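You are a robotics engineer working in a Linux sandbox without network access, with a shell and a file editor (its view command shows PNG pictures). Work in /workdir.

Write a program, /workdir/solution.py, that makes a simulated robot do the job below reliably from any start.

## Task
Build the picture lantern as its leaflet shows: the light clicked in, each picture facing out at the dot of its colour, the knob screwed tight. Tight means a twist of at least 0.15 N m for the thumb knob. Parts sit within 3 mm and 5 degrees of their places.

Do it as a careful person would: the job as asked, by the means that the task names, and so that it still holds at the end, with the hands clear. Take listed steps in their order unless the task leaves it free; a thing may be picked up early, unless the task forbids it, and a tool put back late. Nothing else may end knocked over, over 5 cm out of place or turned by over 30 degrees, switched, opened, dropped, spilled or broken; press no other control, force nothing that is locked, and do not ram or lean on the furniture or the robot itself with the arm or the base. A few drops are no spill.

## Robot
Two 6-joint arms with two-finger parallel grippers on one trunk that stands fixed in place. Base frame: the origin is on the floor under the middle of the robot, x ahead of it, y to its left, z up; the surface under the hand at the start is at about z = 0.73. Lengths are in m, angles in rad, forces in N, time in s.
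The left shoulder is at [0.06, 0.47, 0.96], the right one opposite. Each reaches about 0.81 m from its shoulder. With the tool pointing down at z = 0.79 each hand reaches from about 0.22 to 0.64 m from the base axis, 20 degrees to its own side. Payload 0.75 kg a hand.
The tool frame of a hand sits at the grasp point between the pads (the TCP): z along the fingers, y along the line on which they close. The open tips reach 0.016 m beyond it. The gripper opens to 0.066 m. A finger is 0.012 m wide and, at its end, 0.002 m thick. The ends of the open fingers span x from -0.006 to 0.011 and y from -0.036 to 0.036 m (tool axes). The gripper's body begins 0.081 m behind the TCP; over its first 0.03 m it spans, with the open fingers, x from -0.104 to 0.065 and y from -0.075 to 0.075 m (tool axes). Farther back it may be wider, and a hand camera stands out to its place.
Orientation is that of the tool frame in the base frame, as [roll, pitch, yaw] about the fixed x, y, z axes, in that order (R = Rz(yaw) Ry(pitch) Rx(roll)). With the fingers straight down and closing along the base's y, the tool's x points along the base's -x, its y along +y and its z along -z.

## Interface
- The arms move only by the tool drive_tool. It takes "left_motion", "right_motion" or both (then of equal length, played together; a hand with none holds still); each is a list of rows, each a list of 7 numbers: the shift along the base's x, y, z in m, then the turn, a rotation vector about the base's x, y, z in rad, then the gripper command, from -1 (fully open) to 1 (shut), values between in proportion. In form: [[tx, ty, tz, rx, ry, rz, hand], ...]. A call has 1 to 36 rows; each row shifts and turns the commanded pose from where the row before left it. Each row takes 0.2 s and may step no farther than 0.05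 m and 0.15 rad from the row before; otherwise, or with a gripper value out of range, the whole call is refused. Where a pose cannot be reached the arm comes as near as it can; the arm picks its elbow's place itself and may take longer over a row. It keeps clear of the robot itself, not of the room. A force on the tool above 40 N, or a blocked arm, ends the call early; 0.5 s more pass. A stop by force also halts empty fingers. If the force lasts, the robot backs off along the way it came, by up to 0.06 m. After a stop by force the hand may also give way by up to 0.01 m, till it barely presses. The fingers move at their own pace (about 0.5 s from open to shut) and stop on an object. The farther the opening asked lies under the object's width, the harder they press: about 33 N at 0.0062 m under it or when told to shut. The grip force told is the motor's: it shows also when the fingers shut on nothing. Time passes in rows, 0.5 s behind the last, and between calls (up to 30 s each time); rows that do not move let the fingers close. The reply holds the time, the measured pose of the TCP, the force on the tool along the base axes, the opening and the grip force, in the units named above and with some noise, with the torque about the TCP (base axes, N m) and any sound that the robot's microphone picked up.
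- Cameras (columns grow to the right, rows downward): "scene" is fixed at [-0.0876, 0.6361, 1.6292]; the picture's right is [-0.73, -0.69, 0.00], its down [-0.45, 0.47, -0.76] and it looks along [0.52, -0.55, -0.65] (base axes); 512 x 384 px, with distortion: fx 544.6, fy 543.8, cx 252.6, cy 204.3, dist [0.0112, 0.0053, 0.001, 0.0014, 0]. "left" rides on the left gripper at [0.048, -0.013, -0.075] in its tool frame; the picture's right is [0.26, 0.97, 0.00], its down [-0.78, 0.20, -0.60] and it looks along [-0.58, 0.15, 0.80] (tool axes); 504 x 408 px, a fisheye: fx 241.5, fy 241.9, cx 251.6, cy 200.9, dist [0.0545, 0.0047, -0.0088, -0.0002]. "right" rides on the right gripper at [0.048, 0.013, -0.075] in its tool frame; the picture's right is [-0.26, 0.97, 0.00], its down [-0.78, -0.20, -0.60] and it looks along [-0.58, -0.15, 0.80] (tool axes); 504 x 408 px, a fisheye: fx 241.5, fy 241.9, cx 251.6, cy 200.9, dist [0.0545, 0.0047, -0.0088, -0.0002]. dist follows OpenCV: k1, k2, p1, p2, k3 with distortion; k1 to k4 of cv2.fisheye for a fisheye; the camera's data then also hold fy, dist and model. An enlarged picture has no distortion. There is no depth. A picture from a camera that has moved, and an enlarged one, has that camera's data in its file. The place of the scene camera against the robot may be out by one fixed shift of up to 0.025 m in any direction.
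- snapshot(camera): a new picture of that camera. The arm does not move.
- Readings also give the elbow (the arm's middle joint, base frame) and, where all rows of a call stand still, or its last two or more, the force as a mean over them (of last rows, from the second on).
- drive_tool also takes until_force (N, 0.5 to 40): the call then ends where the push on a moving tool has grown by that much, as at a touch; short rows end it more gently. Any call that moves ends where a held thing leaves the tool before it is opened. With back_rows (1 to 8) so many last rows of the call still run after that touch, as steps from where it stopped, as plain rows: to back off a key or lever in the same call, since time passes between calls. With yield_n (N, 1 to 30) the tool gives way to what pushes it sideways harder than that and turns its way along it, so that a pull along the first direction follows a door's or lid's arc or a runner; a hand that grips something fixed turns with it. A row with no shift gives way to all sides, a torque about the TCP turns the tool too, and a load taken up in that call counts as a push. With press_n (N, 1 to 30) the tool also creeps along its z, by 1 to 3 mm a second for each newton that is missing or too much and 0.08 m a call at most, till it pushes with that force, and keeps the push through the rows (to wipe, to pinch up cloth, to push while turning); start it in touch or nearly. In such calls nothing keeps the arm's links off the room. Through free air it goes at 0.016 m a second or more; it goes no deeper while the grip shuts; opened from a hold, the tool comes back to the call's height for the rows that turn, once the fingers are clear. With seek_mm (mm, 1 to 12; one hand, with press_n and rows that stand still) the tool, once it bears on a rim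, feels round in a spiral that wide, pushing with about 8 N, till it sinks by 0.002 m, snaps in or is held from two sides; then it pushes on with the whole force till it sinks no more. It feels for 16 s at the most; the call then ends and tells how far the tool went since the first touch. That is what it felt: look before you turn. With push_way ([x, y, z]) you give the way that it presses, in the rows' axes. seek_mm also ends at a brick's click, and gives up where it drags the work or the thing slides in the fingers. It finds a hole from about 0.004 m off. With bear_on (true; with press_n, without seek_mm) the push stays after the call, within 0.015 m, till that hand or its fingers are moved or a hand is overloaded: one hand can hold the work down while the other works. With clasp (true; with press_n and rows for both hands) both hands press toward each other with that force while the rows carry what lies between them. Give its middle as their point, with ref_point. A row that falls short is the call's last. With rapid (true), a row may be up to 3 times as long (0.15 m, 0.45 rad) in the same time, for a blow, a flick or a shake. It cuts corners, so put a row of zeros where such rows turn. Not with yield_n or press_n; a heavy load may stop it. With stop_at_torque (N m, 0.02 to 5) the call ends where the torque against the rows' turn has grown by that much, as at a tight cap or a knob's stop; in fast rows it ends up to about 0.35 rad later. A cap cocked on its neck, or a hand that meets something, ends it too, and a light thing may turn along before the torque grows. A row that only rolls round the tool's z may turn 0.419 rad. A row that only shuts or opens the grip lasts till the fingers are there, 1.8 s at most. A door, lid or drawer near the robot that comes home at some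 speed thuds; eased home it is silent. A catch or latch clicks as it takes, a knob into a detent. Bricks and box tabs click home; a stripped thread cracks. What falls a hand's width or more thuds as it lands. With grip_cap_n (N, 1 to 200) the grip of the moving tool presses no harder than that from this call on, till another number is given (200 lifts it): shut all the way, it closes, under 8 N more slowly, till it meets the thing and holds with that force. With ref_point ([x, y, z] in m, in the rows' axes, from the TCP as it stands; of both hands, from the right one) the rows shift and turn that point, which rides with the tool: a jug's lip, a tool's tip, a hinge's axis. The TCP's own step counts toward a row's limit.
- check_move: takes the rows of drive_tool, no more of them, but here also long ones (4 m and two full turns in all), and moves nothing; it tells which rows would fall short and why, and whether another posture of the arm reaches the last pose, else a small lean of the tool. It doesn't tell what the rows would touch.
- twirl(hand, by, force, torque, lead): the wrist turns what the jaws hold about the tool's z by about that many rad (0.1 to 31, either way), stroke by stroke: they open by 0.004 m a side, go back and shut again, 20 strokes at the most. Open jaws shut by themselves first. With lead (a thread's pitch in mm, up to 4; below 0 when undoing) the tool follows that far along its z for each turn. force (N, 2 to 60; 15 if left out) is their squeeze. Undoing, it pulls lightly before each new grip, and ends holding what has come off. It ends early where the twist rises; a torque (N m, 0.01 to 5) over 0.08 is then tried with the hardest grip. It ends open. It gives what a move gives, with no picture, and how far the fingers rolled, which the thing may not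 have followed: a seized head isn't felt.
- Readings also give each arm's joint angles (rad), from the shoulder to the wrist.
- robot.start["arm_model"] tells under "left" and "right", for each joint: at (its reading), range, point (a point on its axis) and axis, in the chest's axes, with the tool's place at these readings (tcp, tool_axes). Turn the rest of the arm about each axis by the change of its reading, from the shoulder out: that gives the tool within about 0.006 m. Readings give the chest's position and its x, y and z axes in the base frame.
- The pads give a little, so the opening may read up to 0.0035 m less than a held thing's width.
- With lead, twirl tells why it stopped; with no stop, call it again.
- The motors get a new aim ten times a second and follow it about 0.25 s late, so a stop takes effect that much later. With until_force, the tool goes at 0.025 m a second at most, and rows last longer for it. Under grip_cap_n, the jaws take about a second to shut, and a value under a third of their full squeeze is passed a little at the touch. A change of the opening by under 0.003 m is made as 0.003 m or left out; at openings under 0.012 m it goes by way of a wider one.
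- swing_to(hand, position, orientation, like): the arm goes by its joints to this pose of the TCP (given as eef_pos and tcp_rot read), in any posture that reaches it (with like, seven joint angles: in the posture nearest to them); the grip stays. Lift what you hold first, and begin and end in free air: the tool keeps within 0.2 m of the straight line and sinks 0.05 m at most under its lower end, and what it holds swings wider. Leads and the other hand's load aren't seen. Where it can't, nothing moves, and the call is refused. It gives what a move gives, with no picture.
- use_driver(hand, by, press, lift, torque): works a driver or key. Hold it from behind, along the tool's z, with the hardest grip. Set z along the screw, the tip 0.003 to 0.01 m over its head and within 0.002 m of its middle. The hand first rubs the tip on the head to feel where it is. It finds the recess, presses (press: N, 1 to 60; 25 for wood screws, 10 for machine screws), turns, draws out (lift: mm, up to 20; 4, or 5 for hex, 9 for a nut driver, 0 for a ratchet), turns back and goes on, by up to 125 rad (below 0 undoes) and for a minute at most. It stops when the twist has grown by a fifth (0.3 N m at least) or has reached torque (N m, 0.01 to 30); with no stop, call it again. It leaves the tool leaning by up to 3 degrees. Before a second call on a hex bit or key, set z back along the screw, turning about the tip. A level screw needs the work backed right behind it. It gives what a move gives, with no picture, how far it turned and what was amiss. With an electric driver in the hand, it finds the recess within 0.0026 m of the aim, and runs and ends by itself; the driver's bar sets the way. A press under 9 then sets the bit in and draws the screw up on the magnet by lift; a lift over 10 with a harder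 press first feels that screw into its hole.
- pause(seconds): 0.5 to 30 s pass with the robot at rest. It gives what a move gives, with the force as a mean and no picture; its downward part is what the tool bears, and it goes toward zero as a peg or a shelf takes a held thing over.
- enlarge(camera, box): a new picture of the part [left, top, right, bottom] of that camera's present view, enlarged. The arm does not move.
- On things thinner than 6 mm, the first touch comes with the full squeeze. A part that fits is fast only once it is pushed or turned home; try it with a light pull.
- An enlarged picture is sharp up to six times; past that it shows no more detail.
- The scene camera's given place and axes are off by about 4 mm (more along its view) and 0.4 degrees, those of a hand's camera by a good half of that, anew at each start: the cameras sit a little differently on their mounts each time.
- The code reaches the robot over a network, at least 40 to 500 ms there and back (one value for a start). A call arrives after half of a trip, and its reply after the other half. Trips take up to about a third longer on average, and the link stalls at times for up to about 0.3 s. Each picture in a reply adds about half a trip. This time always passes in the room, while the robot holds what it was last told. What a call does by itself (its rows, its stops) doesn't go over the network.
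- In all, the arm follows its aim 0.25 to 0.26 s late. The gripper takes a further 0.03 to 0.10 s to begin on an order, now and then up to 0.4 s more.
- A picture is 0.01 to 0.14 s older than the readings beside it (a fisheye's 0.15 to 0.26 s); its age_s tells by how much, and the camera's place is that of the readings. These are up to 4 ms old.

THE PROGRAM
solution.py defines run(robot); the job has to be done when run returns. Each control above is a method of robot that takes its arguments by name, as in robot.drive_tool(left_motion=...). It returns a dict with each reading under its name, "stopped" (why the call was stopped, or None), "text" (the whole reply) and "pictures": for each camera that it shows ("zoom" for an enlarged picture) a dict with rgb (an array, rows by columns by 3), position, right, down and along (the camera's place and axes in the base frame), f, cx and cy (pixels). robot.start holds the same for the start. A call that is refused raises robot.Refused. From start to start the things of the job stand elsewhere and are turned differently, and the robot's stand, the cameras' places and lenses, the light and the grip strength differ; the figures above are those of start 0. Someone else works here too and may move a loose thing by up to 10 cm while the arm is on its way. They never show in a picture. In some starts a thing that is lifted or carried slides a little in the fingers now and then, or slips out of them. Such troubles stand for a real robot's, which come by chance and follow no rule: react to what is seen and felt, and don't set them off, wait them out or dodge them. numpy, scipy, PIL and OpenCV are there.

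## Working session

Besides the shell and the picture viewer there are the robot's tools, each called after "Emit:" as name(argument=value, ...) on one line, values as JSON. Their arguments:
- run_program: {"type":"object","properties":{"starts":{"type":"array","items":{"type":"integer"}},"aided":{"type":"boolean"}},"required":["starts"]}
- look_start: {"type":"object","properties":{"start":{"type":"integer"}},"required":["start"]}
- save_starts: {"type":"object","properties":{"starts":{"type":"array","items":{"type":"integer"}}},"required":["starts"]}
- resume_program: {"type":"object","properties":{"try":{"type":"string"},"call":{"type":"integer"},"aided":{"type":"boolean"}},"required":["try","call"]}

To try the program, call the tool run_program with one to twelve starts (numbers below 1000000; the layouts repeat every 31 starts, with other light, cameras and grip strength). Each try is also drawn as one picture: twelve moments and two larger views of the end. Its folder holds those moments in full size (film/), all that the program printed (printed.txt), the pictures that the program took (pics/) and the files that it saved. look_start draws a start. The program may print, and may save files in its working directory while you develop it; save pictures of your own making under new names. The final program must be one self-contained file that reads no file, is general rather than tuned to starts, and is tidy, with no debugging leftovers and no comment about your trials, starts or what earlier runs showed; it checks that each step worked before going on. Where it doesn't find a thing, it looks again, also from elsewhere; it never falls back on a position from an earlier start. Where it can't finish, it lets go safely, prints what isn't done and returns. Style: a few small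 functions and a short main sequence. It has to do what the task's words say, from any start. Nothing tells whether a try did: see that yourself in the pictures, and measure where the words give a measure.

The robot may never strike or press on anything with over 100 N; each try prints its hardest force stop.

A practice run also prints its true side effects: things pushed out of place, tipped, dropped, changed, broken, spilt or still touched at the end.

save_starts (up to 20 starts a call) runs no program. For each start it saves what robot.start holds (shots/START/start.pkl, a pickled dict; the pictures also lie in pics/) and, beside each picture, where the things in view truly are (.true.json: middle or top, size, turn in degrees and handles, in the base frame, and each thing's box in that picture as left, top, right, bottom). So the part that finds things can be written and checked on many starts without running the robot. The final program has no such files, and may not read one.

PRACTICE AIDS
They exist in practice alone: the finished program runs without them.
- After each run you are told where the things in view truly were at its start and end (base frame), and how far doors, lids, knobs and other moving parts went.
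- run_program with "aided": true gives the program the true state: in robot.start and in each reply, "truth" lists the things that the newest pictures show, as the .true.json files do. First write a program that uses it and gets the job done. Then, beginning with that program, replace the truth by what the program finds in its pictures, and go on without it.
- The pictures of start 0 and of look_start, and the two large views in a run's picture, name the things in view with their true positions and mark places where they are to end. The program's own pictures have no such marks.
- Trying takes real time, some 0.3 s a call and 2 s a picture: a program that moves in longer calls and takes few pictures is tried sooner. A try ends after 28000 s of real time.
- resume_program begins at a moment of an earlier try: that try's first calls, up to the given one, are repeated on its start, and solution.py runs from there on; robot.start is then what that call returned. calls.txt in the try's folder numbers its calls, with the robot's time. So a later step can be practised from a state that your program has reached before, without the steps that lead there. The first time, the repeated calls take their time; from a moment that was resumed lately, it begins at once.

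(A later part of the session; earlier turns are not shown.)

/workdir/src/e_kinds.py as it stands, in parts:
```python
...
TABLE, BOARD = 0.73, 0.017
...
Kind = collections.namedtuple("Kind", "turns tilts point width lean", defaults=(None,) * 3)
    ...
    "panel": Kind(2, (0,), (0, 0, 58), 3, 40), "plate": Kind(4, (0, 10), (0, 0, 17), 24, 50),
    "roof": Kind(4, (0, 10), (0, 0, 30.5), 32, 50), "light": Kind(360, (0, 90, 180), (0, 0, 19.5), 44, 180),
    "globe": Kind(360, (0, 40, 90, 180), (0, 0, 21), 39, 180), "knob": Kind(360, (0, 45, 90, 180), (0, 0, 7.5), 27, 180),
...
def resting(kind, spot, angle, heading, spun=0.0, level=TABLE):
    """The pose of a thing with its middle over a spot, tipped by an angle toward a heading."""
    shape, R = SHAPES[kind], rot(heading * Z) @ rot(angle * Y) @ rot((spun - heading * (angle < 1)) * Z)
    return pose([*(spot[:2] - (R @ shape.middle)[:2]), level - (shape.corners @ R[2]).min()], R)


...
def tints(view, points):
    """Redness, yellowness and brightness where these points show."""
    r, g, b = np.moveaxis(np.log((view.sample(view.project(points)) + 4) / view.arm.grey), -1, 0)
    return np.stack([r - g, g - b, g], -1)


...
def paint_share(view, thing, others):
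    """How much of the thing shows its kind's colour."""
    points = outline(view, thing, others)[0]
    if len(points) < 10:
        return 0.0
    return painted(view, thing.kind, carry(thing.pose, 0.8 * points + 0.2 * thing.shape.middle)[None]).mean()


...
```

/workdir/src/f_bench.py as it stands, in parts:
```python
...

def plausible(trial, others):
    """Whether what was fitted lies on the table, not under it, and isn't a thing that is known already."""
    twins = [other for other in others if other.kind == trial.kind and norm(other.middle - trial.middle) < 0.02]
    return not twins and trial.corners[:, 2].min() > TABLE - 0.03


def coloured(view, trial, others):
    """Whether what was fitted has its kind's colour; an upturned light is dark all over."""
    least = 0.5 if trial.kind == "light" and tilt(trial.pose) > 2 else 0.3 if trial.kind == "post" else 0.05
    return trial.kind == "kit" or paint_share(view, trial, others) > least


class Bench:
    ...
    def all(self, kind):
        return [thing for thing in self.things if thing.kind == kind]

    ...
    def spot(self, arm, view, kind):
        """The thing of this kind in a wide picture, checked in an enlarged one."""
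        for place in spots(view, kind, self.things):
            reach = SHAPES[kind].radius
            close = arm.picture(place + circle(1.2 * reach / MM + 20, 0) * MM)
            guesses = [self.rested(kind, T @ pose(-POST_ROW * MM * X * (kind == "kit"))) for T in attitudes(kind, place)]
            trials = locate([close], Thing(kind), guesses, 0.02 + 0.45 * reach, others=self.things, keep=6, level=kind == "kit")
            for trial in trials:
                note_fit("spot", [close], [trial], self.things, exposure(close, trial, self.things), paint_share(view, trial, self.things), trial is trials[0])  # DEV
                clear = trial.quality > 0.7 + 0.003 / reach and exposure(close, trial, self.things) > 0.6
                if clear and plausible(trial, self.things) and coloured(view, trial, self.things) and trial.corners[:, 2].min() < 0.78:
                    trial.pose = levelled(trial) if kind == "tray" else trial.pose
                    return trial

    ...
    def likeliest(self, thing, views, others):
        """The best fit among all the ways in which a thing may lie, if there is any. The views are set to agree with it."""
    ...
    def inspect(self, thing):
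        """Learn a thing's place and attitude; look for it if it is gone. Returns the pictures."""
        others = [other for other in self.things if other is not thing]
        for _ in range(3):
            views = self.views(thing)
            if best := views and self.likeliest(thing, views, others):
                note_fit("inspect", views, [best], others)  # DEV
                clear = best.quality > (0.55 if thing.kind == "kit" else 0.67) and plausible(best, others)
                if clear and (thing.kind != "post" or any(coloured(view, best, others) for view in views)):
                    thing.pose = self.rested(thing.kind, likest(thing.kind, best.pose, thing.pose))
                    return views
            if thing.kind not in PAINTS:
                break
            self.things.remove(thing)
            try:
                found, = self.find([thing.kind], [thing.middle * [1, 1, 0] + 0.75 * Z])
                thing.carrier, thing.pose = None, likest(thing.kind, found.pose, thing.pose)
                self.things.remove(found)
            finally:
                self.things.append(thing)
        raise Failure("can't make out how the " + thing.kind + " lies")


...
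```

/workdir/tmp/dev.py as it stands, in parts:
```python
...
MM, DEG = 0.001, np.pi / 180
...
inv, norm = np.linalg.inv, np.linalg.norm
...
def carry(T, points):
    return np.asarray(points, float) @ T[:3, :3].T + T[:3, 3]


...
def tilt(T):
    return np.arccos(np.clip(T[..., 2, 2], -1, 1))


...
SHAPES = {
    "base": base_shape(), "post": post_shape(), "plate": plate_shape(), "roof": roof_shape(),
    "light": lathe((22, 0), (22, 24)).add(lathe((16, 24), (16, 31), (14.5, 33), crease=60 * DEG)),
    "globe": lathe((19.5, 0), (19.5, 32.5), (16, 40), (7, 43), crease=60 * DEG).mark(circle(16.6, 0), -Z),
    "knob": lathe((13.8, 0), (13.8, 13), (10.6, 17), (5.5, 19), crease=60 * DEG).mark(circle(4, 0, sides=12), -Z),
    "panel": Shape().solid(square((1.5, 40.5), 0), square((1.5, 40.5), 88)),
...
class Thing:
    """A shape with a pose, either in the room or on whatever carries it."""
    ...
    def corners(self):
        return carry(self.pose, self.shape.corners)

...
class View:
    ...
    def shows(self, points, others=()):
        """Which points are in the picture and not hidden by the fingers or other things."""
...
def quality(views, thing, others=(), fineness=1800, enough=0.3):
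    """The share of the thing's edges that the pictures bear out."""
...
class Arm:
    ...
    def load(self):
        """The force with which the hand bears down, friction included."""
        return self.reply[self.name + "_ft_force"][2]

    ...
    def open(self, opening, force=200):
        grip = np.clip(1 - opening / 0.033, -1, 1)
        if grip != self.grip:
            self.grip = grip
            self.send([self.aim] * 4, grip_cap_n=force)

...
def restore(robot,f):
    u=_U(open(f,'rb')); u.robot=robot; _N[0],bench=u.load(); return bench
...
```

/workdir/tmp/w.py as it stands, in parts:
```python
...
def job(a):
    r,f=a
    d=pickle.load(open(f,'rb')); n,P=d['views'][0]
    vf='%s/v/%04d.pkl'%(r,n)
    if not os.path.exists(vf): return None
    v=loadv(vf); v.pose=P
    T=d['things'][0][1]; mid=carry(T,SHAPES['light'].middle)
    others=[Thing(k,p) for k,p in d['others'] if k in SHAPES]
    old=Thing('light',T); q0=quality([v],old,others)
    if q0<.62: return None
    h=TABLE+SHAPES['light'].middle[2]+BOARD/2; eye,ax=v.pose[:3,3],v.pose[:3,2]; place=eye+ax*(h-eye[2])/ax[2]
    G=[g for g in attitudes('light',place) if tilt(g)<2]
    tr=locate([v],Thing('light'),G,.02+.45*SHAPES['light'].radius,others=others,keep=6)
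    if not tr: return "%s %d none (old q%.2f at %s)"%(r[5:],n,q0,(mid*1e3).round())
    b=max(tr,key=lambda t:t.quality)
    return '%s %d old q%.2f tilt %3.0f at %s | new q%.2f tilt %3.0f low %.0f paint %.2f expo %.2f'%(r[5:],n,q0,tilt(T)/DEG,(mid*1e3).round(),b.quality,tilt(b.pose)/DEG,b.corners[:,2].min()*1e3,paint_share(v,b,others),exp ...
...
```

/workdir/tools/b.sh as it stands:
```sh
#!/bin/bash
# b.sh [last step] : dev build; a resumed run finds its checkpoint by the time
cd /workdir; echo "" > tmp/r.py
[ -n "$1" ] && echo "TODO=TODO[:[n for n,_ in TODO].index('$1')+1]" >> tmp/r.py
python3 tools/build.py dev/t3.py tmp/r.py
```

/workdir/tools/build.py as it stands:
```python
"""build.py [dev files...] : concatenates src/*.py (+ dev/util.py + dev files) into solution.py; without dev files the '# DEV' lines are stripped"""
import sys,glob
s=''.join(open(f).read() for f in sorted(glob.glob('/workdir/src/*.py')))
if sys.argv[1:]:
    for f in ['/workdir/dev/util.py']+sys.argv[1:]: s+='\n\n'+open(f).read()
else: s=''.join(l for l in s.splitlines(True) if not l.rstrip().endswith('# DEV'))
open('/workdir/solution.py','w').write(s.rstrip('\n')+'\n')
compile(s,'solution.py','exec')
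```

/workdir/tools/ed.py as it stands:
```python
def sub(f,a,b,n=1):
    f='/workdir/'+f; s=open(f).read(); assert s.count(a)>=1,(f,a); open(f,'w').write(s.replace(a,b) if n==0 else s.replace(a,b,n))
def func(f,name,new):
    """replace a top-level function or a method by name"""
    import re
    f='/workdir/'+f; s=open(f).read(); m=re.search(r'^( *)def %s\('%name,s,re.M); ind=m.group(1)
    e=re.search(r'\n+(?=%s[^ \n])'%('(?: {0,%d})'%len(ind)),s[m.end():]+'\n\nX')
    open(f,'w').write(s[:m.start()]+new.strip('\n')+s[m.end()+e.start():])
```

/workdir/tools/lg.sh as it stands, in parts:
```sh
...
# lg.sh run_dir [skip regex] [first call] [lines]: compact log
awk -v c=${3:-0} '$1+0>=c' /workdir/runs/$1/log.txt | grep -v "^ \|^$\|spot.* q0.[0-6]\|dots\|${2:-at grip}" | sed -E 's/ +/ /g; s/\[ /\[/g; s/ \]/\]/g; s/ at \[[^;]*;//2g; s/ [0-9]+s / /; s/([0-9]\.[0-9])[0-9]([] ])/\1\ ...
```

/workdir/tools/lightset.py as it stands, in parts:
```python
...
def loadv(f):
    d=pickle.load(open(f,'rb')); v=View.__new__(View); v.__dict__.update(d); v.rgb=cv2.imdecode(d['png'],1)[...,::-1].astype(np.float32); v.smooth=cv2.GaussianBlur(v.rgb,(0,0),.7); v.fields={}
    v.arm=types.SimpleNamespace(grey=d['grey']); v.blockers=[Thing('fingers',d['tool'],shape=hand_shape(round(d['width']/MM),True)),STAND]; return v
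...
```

```bash
cd /workdir && sed -i 's/eye,ax=v.pose\[:3,3\],v.pose\[:3,2\]/eye,ax=v.pose[:3,3],v.pose[:3,:3]@np.r_[(v.size\/2-v.centre)\/v.focal,1]/' tmp/w.py && timeout 570 python3 tmp/w.py > tmp/w.txt 2>&1; wc -l tmp/w.txt; cut -c1-140 tmp/w.txt | head -110
```

```text
102 tmp/w.txt
048_start35 73 old q0.81 tilt   1 at [ 445. -418.  748.] | new q0.81 tilt   1 low 731 paint 0.52 expo 1.00
048_start35 84 old q0.95 tilt   0 at [ 447. -421.  748.] | new q0.95 tilt   0 low 732 paint 0.57 expo 1.00
048_start37 71 old q0.98 tilt   0 at [ 481. -344.  752.] | new q0.98 tilt   0 low 735 paint 0.54 expo 1.00
048_start38 75 old q0.70 tilt  90 at [434.  19. 745.] | new q0.52 tilt   3 low 704 paint 0.32 expo 1.00
048_start38 90 old q0.85 tilt   2 at [ 487. -241.  754.] | new q0.85 tilt   2 low 737 paint 0.62 expo 0.80
048_start40 86 old q0.93 tilt   2 at [ 494. -453.  753.] | new q0.93 tilt   2 low 736 paint 0.45 expo 0.77
048_start41 84 old q0.91 tilt   1 at [ 512. -361.  753.] | new q0.92 tilt   1 low 737 paint 0.63 expo 0.59
048_start43 71 old q0.63 tilt  92 at [ 370. -613.  768.] | new q0.25 tilt  89 low 754 paint 0.00 expo 0.92
048_start43 73 old q0.98 tilt   1 at [ 494. -379.  754.] | new q0.98 tilt   1 low 737 paint 0.52 expo 1.00
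048_start45 79 old q0.91 tilt   0 at [ 503. -416.  751.] | new q0.91 tilt   0 low 735 paint 0.53 expo 1.00
048_start47 73 old q0.73 tilt   7 at [415.   8. 725.] | new q0.57 tilt  91 low 743 paint 0.16 expo 1.00
048_start47 97 old q0.70 tilt   6 at [417. -61. 725.] | new q0.61 tilt  90 low 752 paint 0.07 expo 0.99
048_start47 99 old q0.64 tilt  91 at [446. -89. 744.] | new q0.61 tilt  90 low 753 paint 0.09 expo 0.99
048_start47 108 old q0.94 tilt   1 at [ 484. -286.  752.] | new q0.37 tilt  87 low 739 paint 0.11 expo 0.99
048_start62 78 old q0.96 tilt   0 at [ 543. -380.  754.] | new q0.52 tilt   1 low 754 paint 0.44 expo 1.00
048_start63 97 old q0.84 tilt   0 at [ 483. -295.  755.] | new q0.33 tilt  86 low 748 paint 0.49 expo 0.78
048_start64 74 old q0.78 tilt 178 at [ 479. -336.  748.] | new q0.75 tilt   2 low 740 paint 0.74 expo 1.00
048_start64 86 old q0.84 tilt   1 at [ 482. -416.  748.] | new q0.46 tilt  91 low 732 paint 0.52 expo 0.99
048_start75 90 old q0.84 tilt   2 at [ 483. -339.  752.] | new q0.84 tilt   2 low 735 paint 0.50 expo 1.00
052_start65 93 old q0.70 tilt  89 at [422. -68. 753.] | new q0.36 tilt  91 low 755 paint 0.08 expo 1.00
052_start65 94 old q0.71 tilt  89 at [418. -44. 774.] | new q0.35 tilt  91 low 754 paint 0.07 expo 1.00
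052_start65 100 old q0.94 tilt   1 at [ 487. -283.  753.] | new q0.30 tilt  89 low 743 paint 0.16 expo 0.90
052_start67 90 old q0.82 tilt   1 at [ 492. -332.  755.] | new q0.82 tilt   1 low 739 paint 0.53 expo 1.00
052_start69 73 old q0.70 tilt  92 at [434.  15. 752.] | new q0.54 tilt   3 low 704 paint 0.33 expo 1.00
052_start69 74 old q0.67 tilt  90 at [ 349. -576.  750.] | new q0.65 tilt  88 low 742 paint 0.00 expo 0.91
052_start69 88 old q0.84 tilt   1 at [ 479. -242.  758.] | new q0.45 tilt   1 low 742 paint 0.61 expo 0.85
052_start70 94 old q0.87 tilt 177 at [409. -71. 757.] | new q0.58 tilt  95 low 724 paint 0.09 expo 0.79
052_start70 96 old q0.68 tilt  89 at [462. -91. 792.] | new q0.61 tilt  95 low 723 paint 0.07 expo 0.76
052_start70 105 old q0.93 tilt   1 at [ 485. -342.  752.] | new q0.48 tilt  93 low 714 paint 0.27 expo 0.79
052_start71 90 old q0.93 tilt   1 at [ 495. -453.  753.] | new q0.93 tilt   2 low 736 paint 0.46 expo 0.77
052_start73 74 old q0.64 tilt  92 at [ 367. -577.  735.] | new q0.60 tilt  90 low 743 paint 0.12 expo 1.00
052_start73 75 old q0.91 tilt   1 at [ 496. -317.  747.] | new q0.91 tilt   1 low 730 paint 0.51 expo 1.00
052_start74 75 old q0.98 tilt   1 at [ 496. -378.  753.] | new q0.98 tilt   1 low 736 paint 0.53 expo 1.00
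052_start77 74 old q0.72 tilt  92 at [414.  15. 727.] | new q0.68 tilt  92 low 734 paint 0.10 expo 0.99
052_start77 98 old q0.83 tilt   6 at [417. -66. 720.] | new q0.62 tilt   2 low 740 paint 0.00 expo 1.00
052_start77 124 old q0.95 tilt   2 at [ 484. -334.  753.] | new q0.95 tilt   2 low 735 paint 0.45 expo 0.76
052_start78 72 old q0.73 tilt   7 at [417.   9. 722.] | new q0.59 tilt  92 low 739 paint 0.11 expo 1.00
052_start78 88 old q0.83 tilt   2 at [ 486. -284.  751.] | new q0.83 tilt   2 low 734 paint 0.55 expo 0.87
052_start79 85 old q0.92 tilt 178 at [ 487. -359.  747.] | new q0.90 tilt   1 low 737 paint 0.70 expo 0.53
052_start80 77 old q0.90 tilt  90 at [419.  23. 755.] | new q0.43 tilt  91 low 750 paint 0.17 expo 1.00
052_start80 78 old q0.63 tilt  91 at [ 374. -570.  726.] | new q0.64 tilt  90 low 738 paint 0.21 expo 1.00
052_start80 92 old q0.91 tilt   2 at [ 476. -218.  755.] | new q0.46 tilt  88 low 749 paint 0.41 expo 1.00
052_start81 75 old q0.72 tilt 178 at [405.   6. 730.] | new q0.65 tilt   1 low 722 paint 0.00 expo 1.00
052_start81 76 old q0.70 tilt  90 at [ 351. -577.  749.] | new q0.63 tilt  87 low 744 paint 0.00 expo 0.92
052_start81 88 old q0.93 tilt   1 at [ 443. -318.  747.] | new q0.93 tilt   1 low 730 paint 0.55 expo 1.00
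055_start100 74 old q0.75 tilt 176 at [434.  15. 758.] | new q0.50 tilt  90 low 721 paint 0.02 expo 1.00
055_start100 75 old q0.63 tilt  89 at [ 351. -579.  748.] | new q0.58 tilt  91 low 750 paint 0.01 expo 1.00
055_start100 76 old q0.64 tilt   3 at [441.  49. 740.] | new q0.50 tilt  89 low 718 paint 0.02 expo 1.00
055_start100 97 old q0.81 tilt  89 at [421. -69. 756.] | new q0.74 tilt   2 low 732 paint 0.00 expo 1.00
055_start100 99 old q0.87 tilt 173 at [440.  -1. 717.] | new q0.70 tilt   2 low 733 paint 0.00 expo 1.00
055_start100 112 old q0.77 tilt 177 at [433.   5. 765.] | new q0.53 tilt  95 low 705 paint 0.55 expo 0.82
055_start100 113 old q0.64 tilt  89 at [ 343. -568.  750.] | new q0.61 tilt  89 low 750 paint 0.00 expo 0.93
055_start100 114 old q0.76 tilt 176 at [437.  29. 742.] | new q0.40 tilt  88 low 703 paint 0.37 expo 0.87
055_start100 190 old q0.74 tilt  89 at [481. 251. 785.] | new q0.26 tilt  91 low 759 paint 0.00 expo 0.88
055_start100 203 old q0.85 tilt 180 at [644. 339. 747.] | new q0.91 tilt  88 low 729 paint 0.00 expo 0.23
055_start100 227 old q0.66 tilt  92 at [435. -66. 733.] | new q0.60 tilt  89 low 731 paint 0.22 expo 1.00
055_start100 247 old q0.72 tilt 177 at [433.  10. 760.] | new q0.50 tilt  88 low 709 paint 0.27 expo 1.00
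055_start100 248 old q0.69 tilt  90 at [ 349. -578.  749.] | new q0.63 tilt  89 low 743 paint 0.00 expo 0.93
055_start100 249 old q0.68 tilt 174 at [438.  44. 735.] | new q0.49 tilt   2 low 701 paint 0.37 expo 1.00
055_start100 263 old q0.83 tilt   1 at [ 486. -241.  756.] | new q0.44 tilt   2 low 745 paint 0.59 expo 0.93
055_start101 92 old q0.84 tilt   2 at [ 484. -343.  753.] | new q0.54 tilt  88 low 745 paint 0.42 expo 1.00
055_start102 86 old q0.95 tilt   1 at [ 495. -453.  753.] | new q0.95 tilt   1 low 736 paint 0.45 expo 0.76
055_start104 74 old q0.64 tilt  91 at [ 369. -571.  743.] | new q0.58 tilt  89 low 749 paint 0.00 expo 0.99
055_start104 84 old q0.95 tilt   1 at [ 501. -317.  743.] | new q0.95 tilt   1 low 726 paint 0.62 expo 0.91
055_start68 70 old q0.98 tilt   1 at [ 479. -345.  752.] | new q0.98 tilt   0 low 736 paint 0.34 expo 1.00
055_start72 86 old q0.89 tilt   1 at [ 513. -361.  752.] | new q0.88 tilt   1 low 736 paint 0.63 expo 0.64
055_start76 80 old q0.81 tilt 173 at [438.  -4. 718.] | new q0.63 tilt  90 low 739 paint 0.00 expo 0.99
055_start76 82 old q0.90 tilt   0 at [ 504. -417.  751.] | new q0.90 tilt   0 low 734 paint 0.52 expo 1.00
055_start94 78 old q0.63 tilt  90 at [452.  21. 763.] | new q0.53 tilt  85 low 720 paint 0.00 expo 1.00
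055_start94 94 old q0.81 tilt   1 at [ 480. -296.  758.] | new q0.43 tilt  88 low 749 paint 0.48 expo 0.67
055_start95 72 old q0.85 tilt   1 at [ 484. -415.  749.] | new q0.85 tilt   1 low 732 paint 0.52 expo 1.00
055_start96 88 old q0.90 tilt 178 at [ 481. -280.  758.] | new q0.49 tilt  91 low 745 paint 0.96 expo 0.47
055_start96 94 old q0.76 tilt  89 at [418. -67. 756.] | new q0.34 tilt  89 low 753 paint 0.22 expo 0.99
055_start96 102 old q0.95 tilt   1 at [ 483. -282.  753.] | new q0.36 tilt  88 low 742 paint 0.12 expo 0.99
055_start97 83 old q0.95 tilt   1 at [ 448. -417.  746.] | new q0.95 tilt   1 low 730 paint 0.57 expo 1.00
055_start98 92 old q0.84 tilt   1 at [ 490. -332.  753.] | new q0.46 tilt  90 low 737 paint 0.46 expo 1.00
058_start100 74 old q0.68 tilt  90 at [ 351. -579.  748.] | new q0.62 tilt  89 low 747 paint 0.00 expo 0.88
058_start100 76 old q0.70 tilt 177 at [435.  14. 759.] | new q0.53 tilt   3 low 702 paint 0.30 expo 1.00
058_start100 98 old q0.77 tilt  91 at [422. -67. 757.] | new q0.69 tilt   1 low 729 paint 0.00 expo 1.00
058_start100 113 old q0.68 tilt  89 at [ 349. -581.  747.] | new q0.61 tilt  88 low 749 paint 0.00 expo 0.93
058_start100 114 old q0.74 tilt 177 at [431.   3. 766.] | new q0.52 tilt  87 low 700 paint 0.34 expo 0.84
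058_start100 173 old q0.69 tilt   3 at [449.  24. 743.] | new q0.39 tilt  90 low 721 paint 0.30 expo 0.99
058_start100 191 old q0.72 tilt  93 at [489. 253. 783.] | new q0.26 tilt  90 low 759 paint 0.00 expo 0.87
058_start100 203 old q0.85 tilt  88 at [575. 338. 745.] | new q0.89 tilt  88 low 730 paint 0.00 expo 0.21
058_start100 248 old q0.72 tilt 176 at [433.  16. 756.] | new q0.52 tilt  87 low 717 paint 0.02 expo 1.00
058_start100 249 old q0.68 tilt  88 at [ 349. -576.  752.] | new q0.64 tilt  88 low 744 paint 0.00 expo 0.91
058_start100 260 old q0.85 tilt   1 at [ 486. -241.  756.] | new q0.85 tilt   1 low 739 paint 0.59 expo 0.85
058_start20 77 old q0.97 tilt   0 at [ 538. -239.  751.] | new q0.97 tilt   0 low 735 paint 0.53 expo 1.00
058_start41 72 old q0.94 tilt   0 at [ 516. -364.  749.] | new q0.94 tilt   0 low 733 paint 0.53 expo 1.00
058_start45 79 old q0.79 tilt 176 at [ 478. -323.  750.] | new q0.76 tilt   3 low 742 paint 0.99 expo 1.00
058_start45 80 old q0.80 tilt 173 at [439.  -3. 716.] | new q0.63 tilt  91 low 738 paint 0.17 expo 0.99
058_start45 95 old q0.68 tilt  87 at [ 476. -321.  767.] | new q0.68 tilt  87 low 745 paint 0.35 expo 0.78
058_start45 107 old q0.78 tilt 175 at [436. -66. 726.] | new q0.53 tilt  88 low 754 paint 0.00 expo 1.00
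058_start45 108 old q0.72 tilt 178 at [428. -20. 764.] | new q0.53 tilt  88 low 754 paint 0.00 expo 1.00
058_start45 130 old q0.83 tilt 173 at [436.  -2. 717.] | new q0.65 tilt  91 low 738 paint 0.14 expo 0.99
058_start45 132 old q0.78 tilt 178 at [ 475. -322.  751.] | new q0.75 tilt   3 low 741 paint 1.00 expo 1.00
058_start45 142 old q0.94 tilt 179 at [ 500. -417.  745.] | new q0.61 tilt  91 low 731 paint 0.77 expo 0.80
059_start100 74 old q0.98 tilt   1 at [ 487. -241.  755.] | new q0.98 tilt   1 low 738 paint 0.35 expo 1.00
059_start45 79 old q0.79 tilt 177 at [ 476. -321.  750.] | new q0.75 tilt   3 low 741 paint 1.00 expo 1.00
059_start45 93 old q0.70 tilt  87 at [ 476. -321.  768.] | new q0.70 tilt  87 low 745 paint 0.36 expo 0.76
059_start45 94 old q0.93 tilt 179 at [ 498. -414.  746.] | new q0.57 tilt  93 low 733 paint 0.77 expo 0.87
059_start77 74 old q0.98 tilt   0 at [ 481. -335.  753.] | new q0.98 tilt   0 low 736 paint 0.52 expo 1.00
```

```bash
cd /workdir && cat > tmp/w2.py <<'EOF'
import sys,re; sys.path.insert(0,'tools')
from lightset import *
np.set_printoptions(precision=2,suppress=True)
R=[]
for r in sorted(glob.glob('runs/04[89]_*')+glob.glob('runs/05*')):
  for f in sorted(glob.glob(r+'/o/*_light_*.pkl')):
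    tag=os.path.basename(f).split('_')[1]
    if tag not in('spot','inspect','pocket'): continue
    d=pickle.load(open(f,'rb')); T=d['things'][0][1]; others=[Thing(k,p) for k,p in d['others'] if k in SHAPES and k!='light']
    for n,P in d['views']:
        vf='%s/v/%04d.pkl'%(r,n)
        if not os.path.exists(vf): continue
        v=loadv(vf); v.pose=P; t=Thing('light',T); q=quality([v],t,others)
        if q<.72 or 20<tilt(T)/DEG<160: continue
        top=t.middle+.0165*Z
        R.append((tints(v,top[None,None])[0,0],r[5:],n,tag,round(q,2),round(tilt(T)/DEG),(t.middle*1e3).round(),round(paint_share(v,t,others),2),v.shows(top[None],others)[0]))
R.sort(key=lambda x:x[0][2])
for x in R[:45]: print(*x)
print(len(R),np.percentile([x[0] for x in R if x[3]=='inspect'],[0,5,50,95,100],axis=0), min(x[7] for x in R if x[3]=='inspect'))
EOF
timeout 570 python3 tmp/w2.py
```

```text
[ 0.4  -0.64 -0.79] 055_start100 203 spot 0.85 180 [644. 339. 747.] 0.0 False
[ 0.04  0.02 -0.76] 055_start96 88 spot 0.9 178 [ 481. -280.  758.] 0.86 False
[ 0.18  0.25 -0.51] 058_start45 132 spot 0.78 178 [ 475. -322.  751.] 1.0 True
[ 0.18  0.25 -0.43] 059_start45 144 pocket 0.94 176 [ 480. -323.  735.] 0.83 True
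[ 0.18  0.24 -0.43] 059_start45 79 spot 0.79 177 [ 476. -321.  750.] 1.0 True
[ 0.17  0.25 -0.43] 058_start45 79 spot 0.79 176 [ 478. -323.  750.] 1.0 True
[ 0.17  0.24 -0.29] 048_start64 74 spot 0.78 178 [ 479. -336.  748.] 0.89 True
[0.07 0.17 0.13] 052_start70 94 spot 0.87 177 [409. -71. 757.] 0.0 False
[0.06 0.01 0.13] 052_start70 213 inspect 0.97 0 [ 488. -340.  754.] 0.4 True
[0.05 0.02 0.13] 052_start70 210 inspect 0.97 0 [ 488. -340.  754.] 0.54 True
[0.08 0.58 0.16] 059_start45 94 spot 0.93 179 [ 498. -414.  746.] 0.93 False
[0.08 0.54 0.17] 058_start45 142 spot 0.94 179 [ 500. -417.  745.] 0.91 False
[ 0.03 -0.01  0.28] 048_start45 79 spot 0.91 0 [ 503. -416.  751.] 0.53 True
[0.03 0.04 0.29] 058_start45 80 spot 0.8 173 [439.  -3. 716.] 0.13 True
[0.04 0.   0.3 ] 058_start20 77 spot 0.97 0 [ 538. -239.  751.] 0.52 True
[0.05 0.01 0.31] 048_start37 71 spot 0.98 0 [ 481. -344.  752.] 0.54 True
[0.06 0.12 0.31] 055_start100 114 spot 0.76 176 [437.  29. 742.] 0.21 False
[ 0.03 -0.01  0.32] 048_start45 287 inspect 0.95 1 [ 504. -416.  750.] 0.51 True
[0.05 0.01 0.32] 048_start37 140 inspect 0.98 1 [ 482. -343.  752.] 0.39 True
[0.05 0.09 0.33] 058_start45 130 spot 0.83 173 [436.  -2. 717.] 0.06 True
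[0.04 0.01 0.34] 048_start64 153 inspect 0.95 2 [ 481. -415.  749.] 0.46 True
[0.04 0.   0.34] 052_start67 90 spot 0.82 1 [ 492. -332.  755.] 0.52 True
[0.04 0.   0.35] 052_start67 156 inspect 0.97 1 [ 493. -331.  755.] 0.4 True
[0.05 0.02 0.35] 048_start63 190 inspect 0.97 1 [ 486. -296.  754.] 0.39 True
[0.04 0.   0.36] 048_start38 181 inspect 0.96 1 [ 486. -240.  753.] 0.22 True
[0.04 0.01 0.36] 048_start47 224 inspect 0.96 1 [ 484. -286.  751.] 0.19 True
[0.04 0.01 0.36] 048_start47 227 inspect 0.98 1 [ 484. -286.  751.] 0.37 True
[ 0.05 -0.01  0.36] 055_start94 191 inspect 0.97 1 [ 486. -297.  754.] 0.19 True
[0.05 0.02 0.37] 055_start95 127 inspect 0.94 2 [ 483. -415.  749.] 0.5 True
[0.04 0.   0.37] 048_start75 90 spot 0.84 2 [ 483. -339.  752.] 0.51 True
[0.04 0.02 0.37] 055_start100 74 spot 0.75 176 [434.  15. 758.] 0.01 True
[0.06 0.01 0.37] 052_start77 124 spot 0.95 2 [ 484. -334.  753.] 0.45 True
[0.05 0.01 0.37] 048_start37 137 inspect 0.96 1 [ 482. -343.  752.] 0.24 True
[0.06 0.02 0.37] 052_start79 177 inspect 0.87 1 [ 491. -361.  749.] 0.81 False
[0.03 0.01 0.37] 048_start64 86 spot 0.84 1 [ 482. -416.  748.] 0.51 True
[0.05 0.02 0.38] 055_start76 262 inspect 0.97 2 [ 505. -418.  750.] 0.44 True
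[0.04 0.01 0.38] 048_start47 73 spot 0.73 7 [415.   8. 725.] 0.04 True
[ 0.03 -0.01  0.38] 048_start45 284 inspect 0.97 1 [ 504. -416.  750.] 0.48 True
[0.05 0.   0.38] 048_start41 164 inspect 0.95 2 [ 517. -365.  748.] 0.48 True
[ 0.04 -0.    0.38] 048_start41 167 inspect 0.94 2 [ 517. -365.  748.] 0.5 True
[ 0.04 -0.    0.39] 055_start100 346 inspect 0.96 1 [ 486. -240.  754.] 0.18 True
[0.03 0.01 0.39] 048_start64 156 inspect 0.89 2 [ 481. -415.  749.] 0.5 True
[ 0.04 -0.    0.39] 052_start67 153 inspect 0.95 1 [ 493. -331.  755.] 0.26 True
[0.04 0.02 0.39] 052_start65 139 inspect 0.94 1 [ 484. -284.  751.] 0.2 True
[0.05 0.02 0.39] 048_start63 187 inspect 0.96 1 [ 486. -296.  754.] 0.22 True
142 [[-0.01 -0.03  0.13]
 [ 0.02 -0.01  0.33]
 [ 0.04  0.01  0.43]
 [ 0.06  0.04  0.46]
 [ 0.07  0.05  0.46]] 0.02
```

```bash
cd /workdir && cat > tmp/e.py <<'EOF'
import sys; sys.path.insert(0,'tools')
from ed import *
sub('src/e_kinds.py','"light": Kind(360, (0, 90, 180),','"light": Kind(360, (0, 90),')
func('src/f_bench.py','coloured','''def coloured(view, trial, others):
    """Whether what was fitted has its kind's colour."""
    return trial.kind == "kit" or paint_share(view, trial, others) > (0.3 if trial.kind == "post" else 0.05)''')
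func('src/f_bench.py','plausible','''def hollow(view, trial):
    """Whether what was fitted as a standing light lacks the white top, as the tray's empty pocket does."""
    return trial.kind == "light" and tilt(trial.pose) < 1 and tints(view, carry(trial.pose, [[0.033 * Z]]))[0, 0, 2] < -0.1


def plausible(views, trial, others):
    """Whether what was fitted lies on the table, not under it, and is neither a hole nor a thing that is known already."""
    twins = [other for other in others if other.kind == trial.kind and norm(other.middle - trial.middle) < 0.02]
    return not twins and trial.corners[:, 2].min() > TABLE - 0.03 and not all(hollow(view, trial) for view in views)''')
sub('src/f_bench.py','plausible(trial, self.things)','plausible([close], trial, self.things)')
sub('src/f_bench.py','plausible(best, others)','plausible(views, best, others)')
EOF
python3 tmp/e.py; grep -n "plausible(" src/*.py; grep -n "def carry" -A4 src/a_geom.py; bash tools/b.sh; cp solution.py tmp/dev.py
cat > tmp/w3.py <<'EOF'
import sys,re; sys.path.insert(0,'tools')
from lightset import *
np.set_printoptions(precision=2,suppress=True)
b=restore(None,'runs/059_start45/ck_find.pkl'); light,=b.all('light'); others=[t for t in b.things if t is not light]
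views=[loadv('runs/059_start45/v/%04d.pkl'%n) for n in(141,144)]
for vs in(views,views[::-1],views[:1],views[1:]):
  told=[v.pose for v in vs]
  light.pose=resting('light',np.array([.479,-.322,.75]),0,0)
  best=b.likeliest(light,vs,others); print(b.fits[:6],best.middle*1e3,best.corners[:,2].min(),plausible(vs,best,others))
  for v,T in zip(vs,told): v.pose=T
n=0
for r in sorted(glob.glob('runs/04[89]_*')+glob.glob('runs/05*')):
  for f in sorted(glob.glob(r+'/o/*_inspect_light_*.pkl')):
    d=pickle.load(open(f,'rb')); t=Thing('light',d['things'][0][1]); vs=[]
    for k,P in d['views']:
        if os.path.exists('%s/v/%04d.pkl'%(r,k)): vs.append(loadv('%s/v/%04d.pkl'%(r,k))); vs[-1].pose=P
    if vs: n+=1
    if vs and any(hollow(v,t) for v in vs): print('HOLLOW',f)
print(n)
EOF
python3 tmp/w3.py | sed 's/np.float64//g'
```

```text
src/f_bench.py:10:def plausible(views, trial, others):
src/f_bench.py:121:                if clear and plausible([close], trial, self.things) and coloured(view, trial, self.things) and trial.corners[:, 2].min() < 0.78:
src/f_bench.py:181:                clear = best.quality > (0.55 if thing.kind == "kit" else 0.67) and plausible(views, best, others)
38:def carry(T, points):
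39-    return np.asarray(points, float) @ T[:3, :3].T + T[:3, 3]
40-
41-
42-def between(A, B):
[((4.12), 5, (0.61)), ((4.12), 5, (0.61)), ((4.11), 5, (0.62)), ((4.11), 5, (0.62)), ((3.24), 97, (0.46)), ((2.8), 83, (0.37))] [ 480.25 -322.72  743.95] 0.7257063740973212 False
[((4.14), 6, (0.61)), ((4.14), 6, (0.61)), ((4.03), 5, (0.61)), ((4.03), 5, (0.61)), ((2.52), 104, (0.57)), ((2.31), 111, (0.66))] [ 480.27 -322.69  744.35] 0.7256549972324561 False
[((3.66), 97, (0.58)), ((3.42), 0, (0.48)), ((3.42), 0, (0.48)), ((3.42), 0, (0.48)), ((3.42), 0, (0.48)), ((3.36), 83, (0.49))] [ 479.22 -326.82  757.51] 0.7347800581406031 True
[((5.69), 0, (0.89)), ((5.69), 0, (0.89)), ((5.47), 0, (0.86)), ((5.47), 0, (0.86)), ((4.33), 78, (0.74)), ((4.25), 79, (0.71))] [ 473.96 -317.89  753.94] 0.7373510825000207 False
39
```

```bash
cd /workdir && python3 tools/build.py && cp solution.py tmp/final_v3.py && md5sum solution.py && diff solution.py tmp/final_v2.py; grep -n "DEV\|log(\|note_\|open(\"\|pickle\|truth" solution.py | head; python3 - <<'EOF'
import ast,builtins,re
s=open('/workdir/solution.py').read(); t=ast.parse(s)
defs=[n.name for n in ast.walk(t) if isinstance(n,(ast.FunctionDef,ast.ClassDef))]
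tops=[x.id for n in t.body if isinstance(n,ast.Assign) for tg in n.targets for x in ast.walk(tg) if isinstance(x,ast.Name)]
print('unused',[d for d in set(defs+tops) if len(re.findall(r'\b%s\b'%d,s))<2])
stored={x.id for x in ast.walk(t) if isinstance(x,ast.Name) and not isinstance(x.ctx,ast.Load)}|set(defs)|{a.arg for a in ast.walk(t) if isinstance(a,ast.arg)}|{(a.asname or a.name) for n in ast.walk(t) if isinstance(n,(ast.Import,ast.ImportFrom)) for a in n.names}|{h.name for h in ast.walk(t) if isinstance(h,ast.ExceptHandler)}
print('undefined',{x.id for x in ast.walk(t) if isinstance(x,ast.Name)}-stored-set(dir(builtins)))
EOF
```

```text
4ea5ed22940cf8cf815c1dcdb1f93b07  solution.py
727c727
<     "roof": Kind(4, (0, 10), (0, 0, 30.5), 32, 50), "light": Kind(360, (0, 90), (0, 0, 19.5), 44, 180),
---
>     "roof": Kind(4, (0, 10), (0, 0, 30.5), 32, 50), "light": Kind(360, (0, 90, 180), (0, 0, 19.5), 44, 180),
739d738
< LENS_RIM = 1.1
762,766d760
< def levelled(thing):
<     """The pose in which the thing would stand flat on the table where it is."""
<     return resting(thing.kind, thing.middle, 0, 0, bearing(thing.pose[:3, 0]))
< 
< 
789c783
<     """Places on the table where the picture has a patch of this kind's colour and size; the light's white top counts with its dark body."""
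---
>     """Places on the table where the picture has a patch of this kind's colour and size."""
792,796c786
<     mask, size = painted(view, kind, grid), round(PAINTS[kind][0] * MM / step)
<     if kind == "light":
<         mask &= norm((view.project(grid) - view.centre) / view.focal, axis=2) < LENS_RIM
<         mask |= painted(view, "globe", grid) & (cv2.blur(mask.astype(np.float32), (size, size)) > 0.05)
<     mask &= norm(grid - view.pose[:3, 3], axis=2) < 0.5
---
>     mask = painted(view, kind, grid) & (norm(grid - view.pose[:3, 3], axis=2) < 0.5)
797a788
>     size = round(PAINTS[kind][0] * MM / step)
799c790
<     score, found = inner - (1.3 if kind == "light" else 0.8) * outer, []
---
>     score, found = inner - 0.8 * outer, []
828,834c819,820
< def hollow(view, trial):
<     """Whether what was fitted as a standing light lacks the white top, as the tray's empty pocket does."""
<     return trial.kind == "light" and tilt(trial.pose) < 1 and tints(view, carry(trial.pose, [[0.033 * Z]]))[0, 0, 2] < -0.1
< 
< 
< def plausible(views, trial, others):
<     """Whether what was fitted lies on the table, not under it, and is neither a hole nor a thing that is known already."""
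---
> def plausible(trial, others):
>     """Whether what was fitted lies on the table, not under it, and isn't a thing that is known already."""
836c822
<     return not twins and trial.corners[:, 2].min() > TABLE - 0.03 and not all(hollow(view, trial) for view in views)
---
>     return not twins and trial.corners[:, 2].min() > TABLE - 0.03
940,941c926
<                 if clear and plausible([close], trial, self.things) and coloured(view, trial, self.things) and trial.corners[:, 2].min() < 0.78:
<                     trial.pose = levelled(trial) if kind == "tray" else trial.pose
---
>                 if clear and plausible(trial, self.things) and coloured(view, trial, self.things) and trial.corners[:, 2].min() < 0.78:
998c983
<                 clear = best.quality > (0.55 if thing.kind == "kit" else 0.67) and plausible(views, best, others)
---
>                 clear = best.quality > (0.55 if thing.kind == "kit" else 0.67) and plausible(best, others)
1055c1040
<     level = levelled(base)
---
>     level = resting("base", base.middle, 0, 0, bearing(base.pose[:3, 0]))
1678c1663
<     tray.pose = levelled(tray)
---
>     tray.pose = resting("tray", tray.middle, 0, 0, bearing(tray.pose[:3, 0]))
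779:    r, g, b = np.moveaxis(np.log((view.sample(view.project(points)) + 4) / view.arm.grey), -1, 0)
unused ['run']
undefined set()
```

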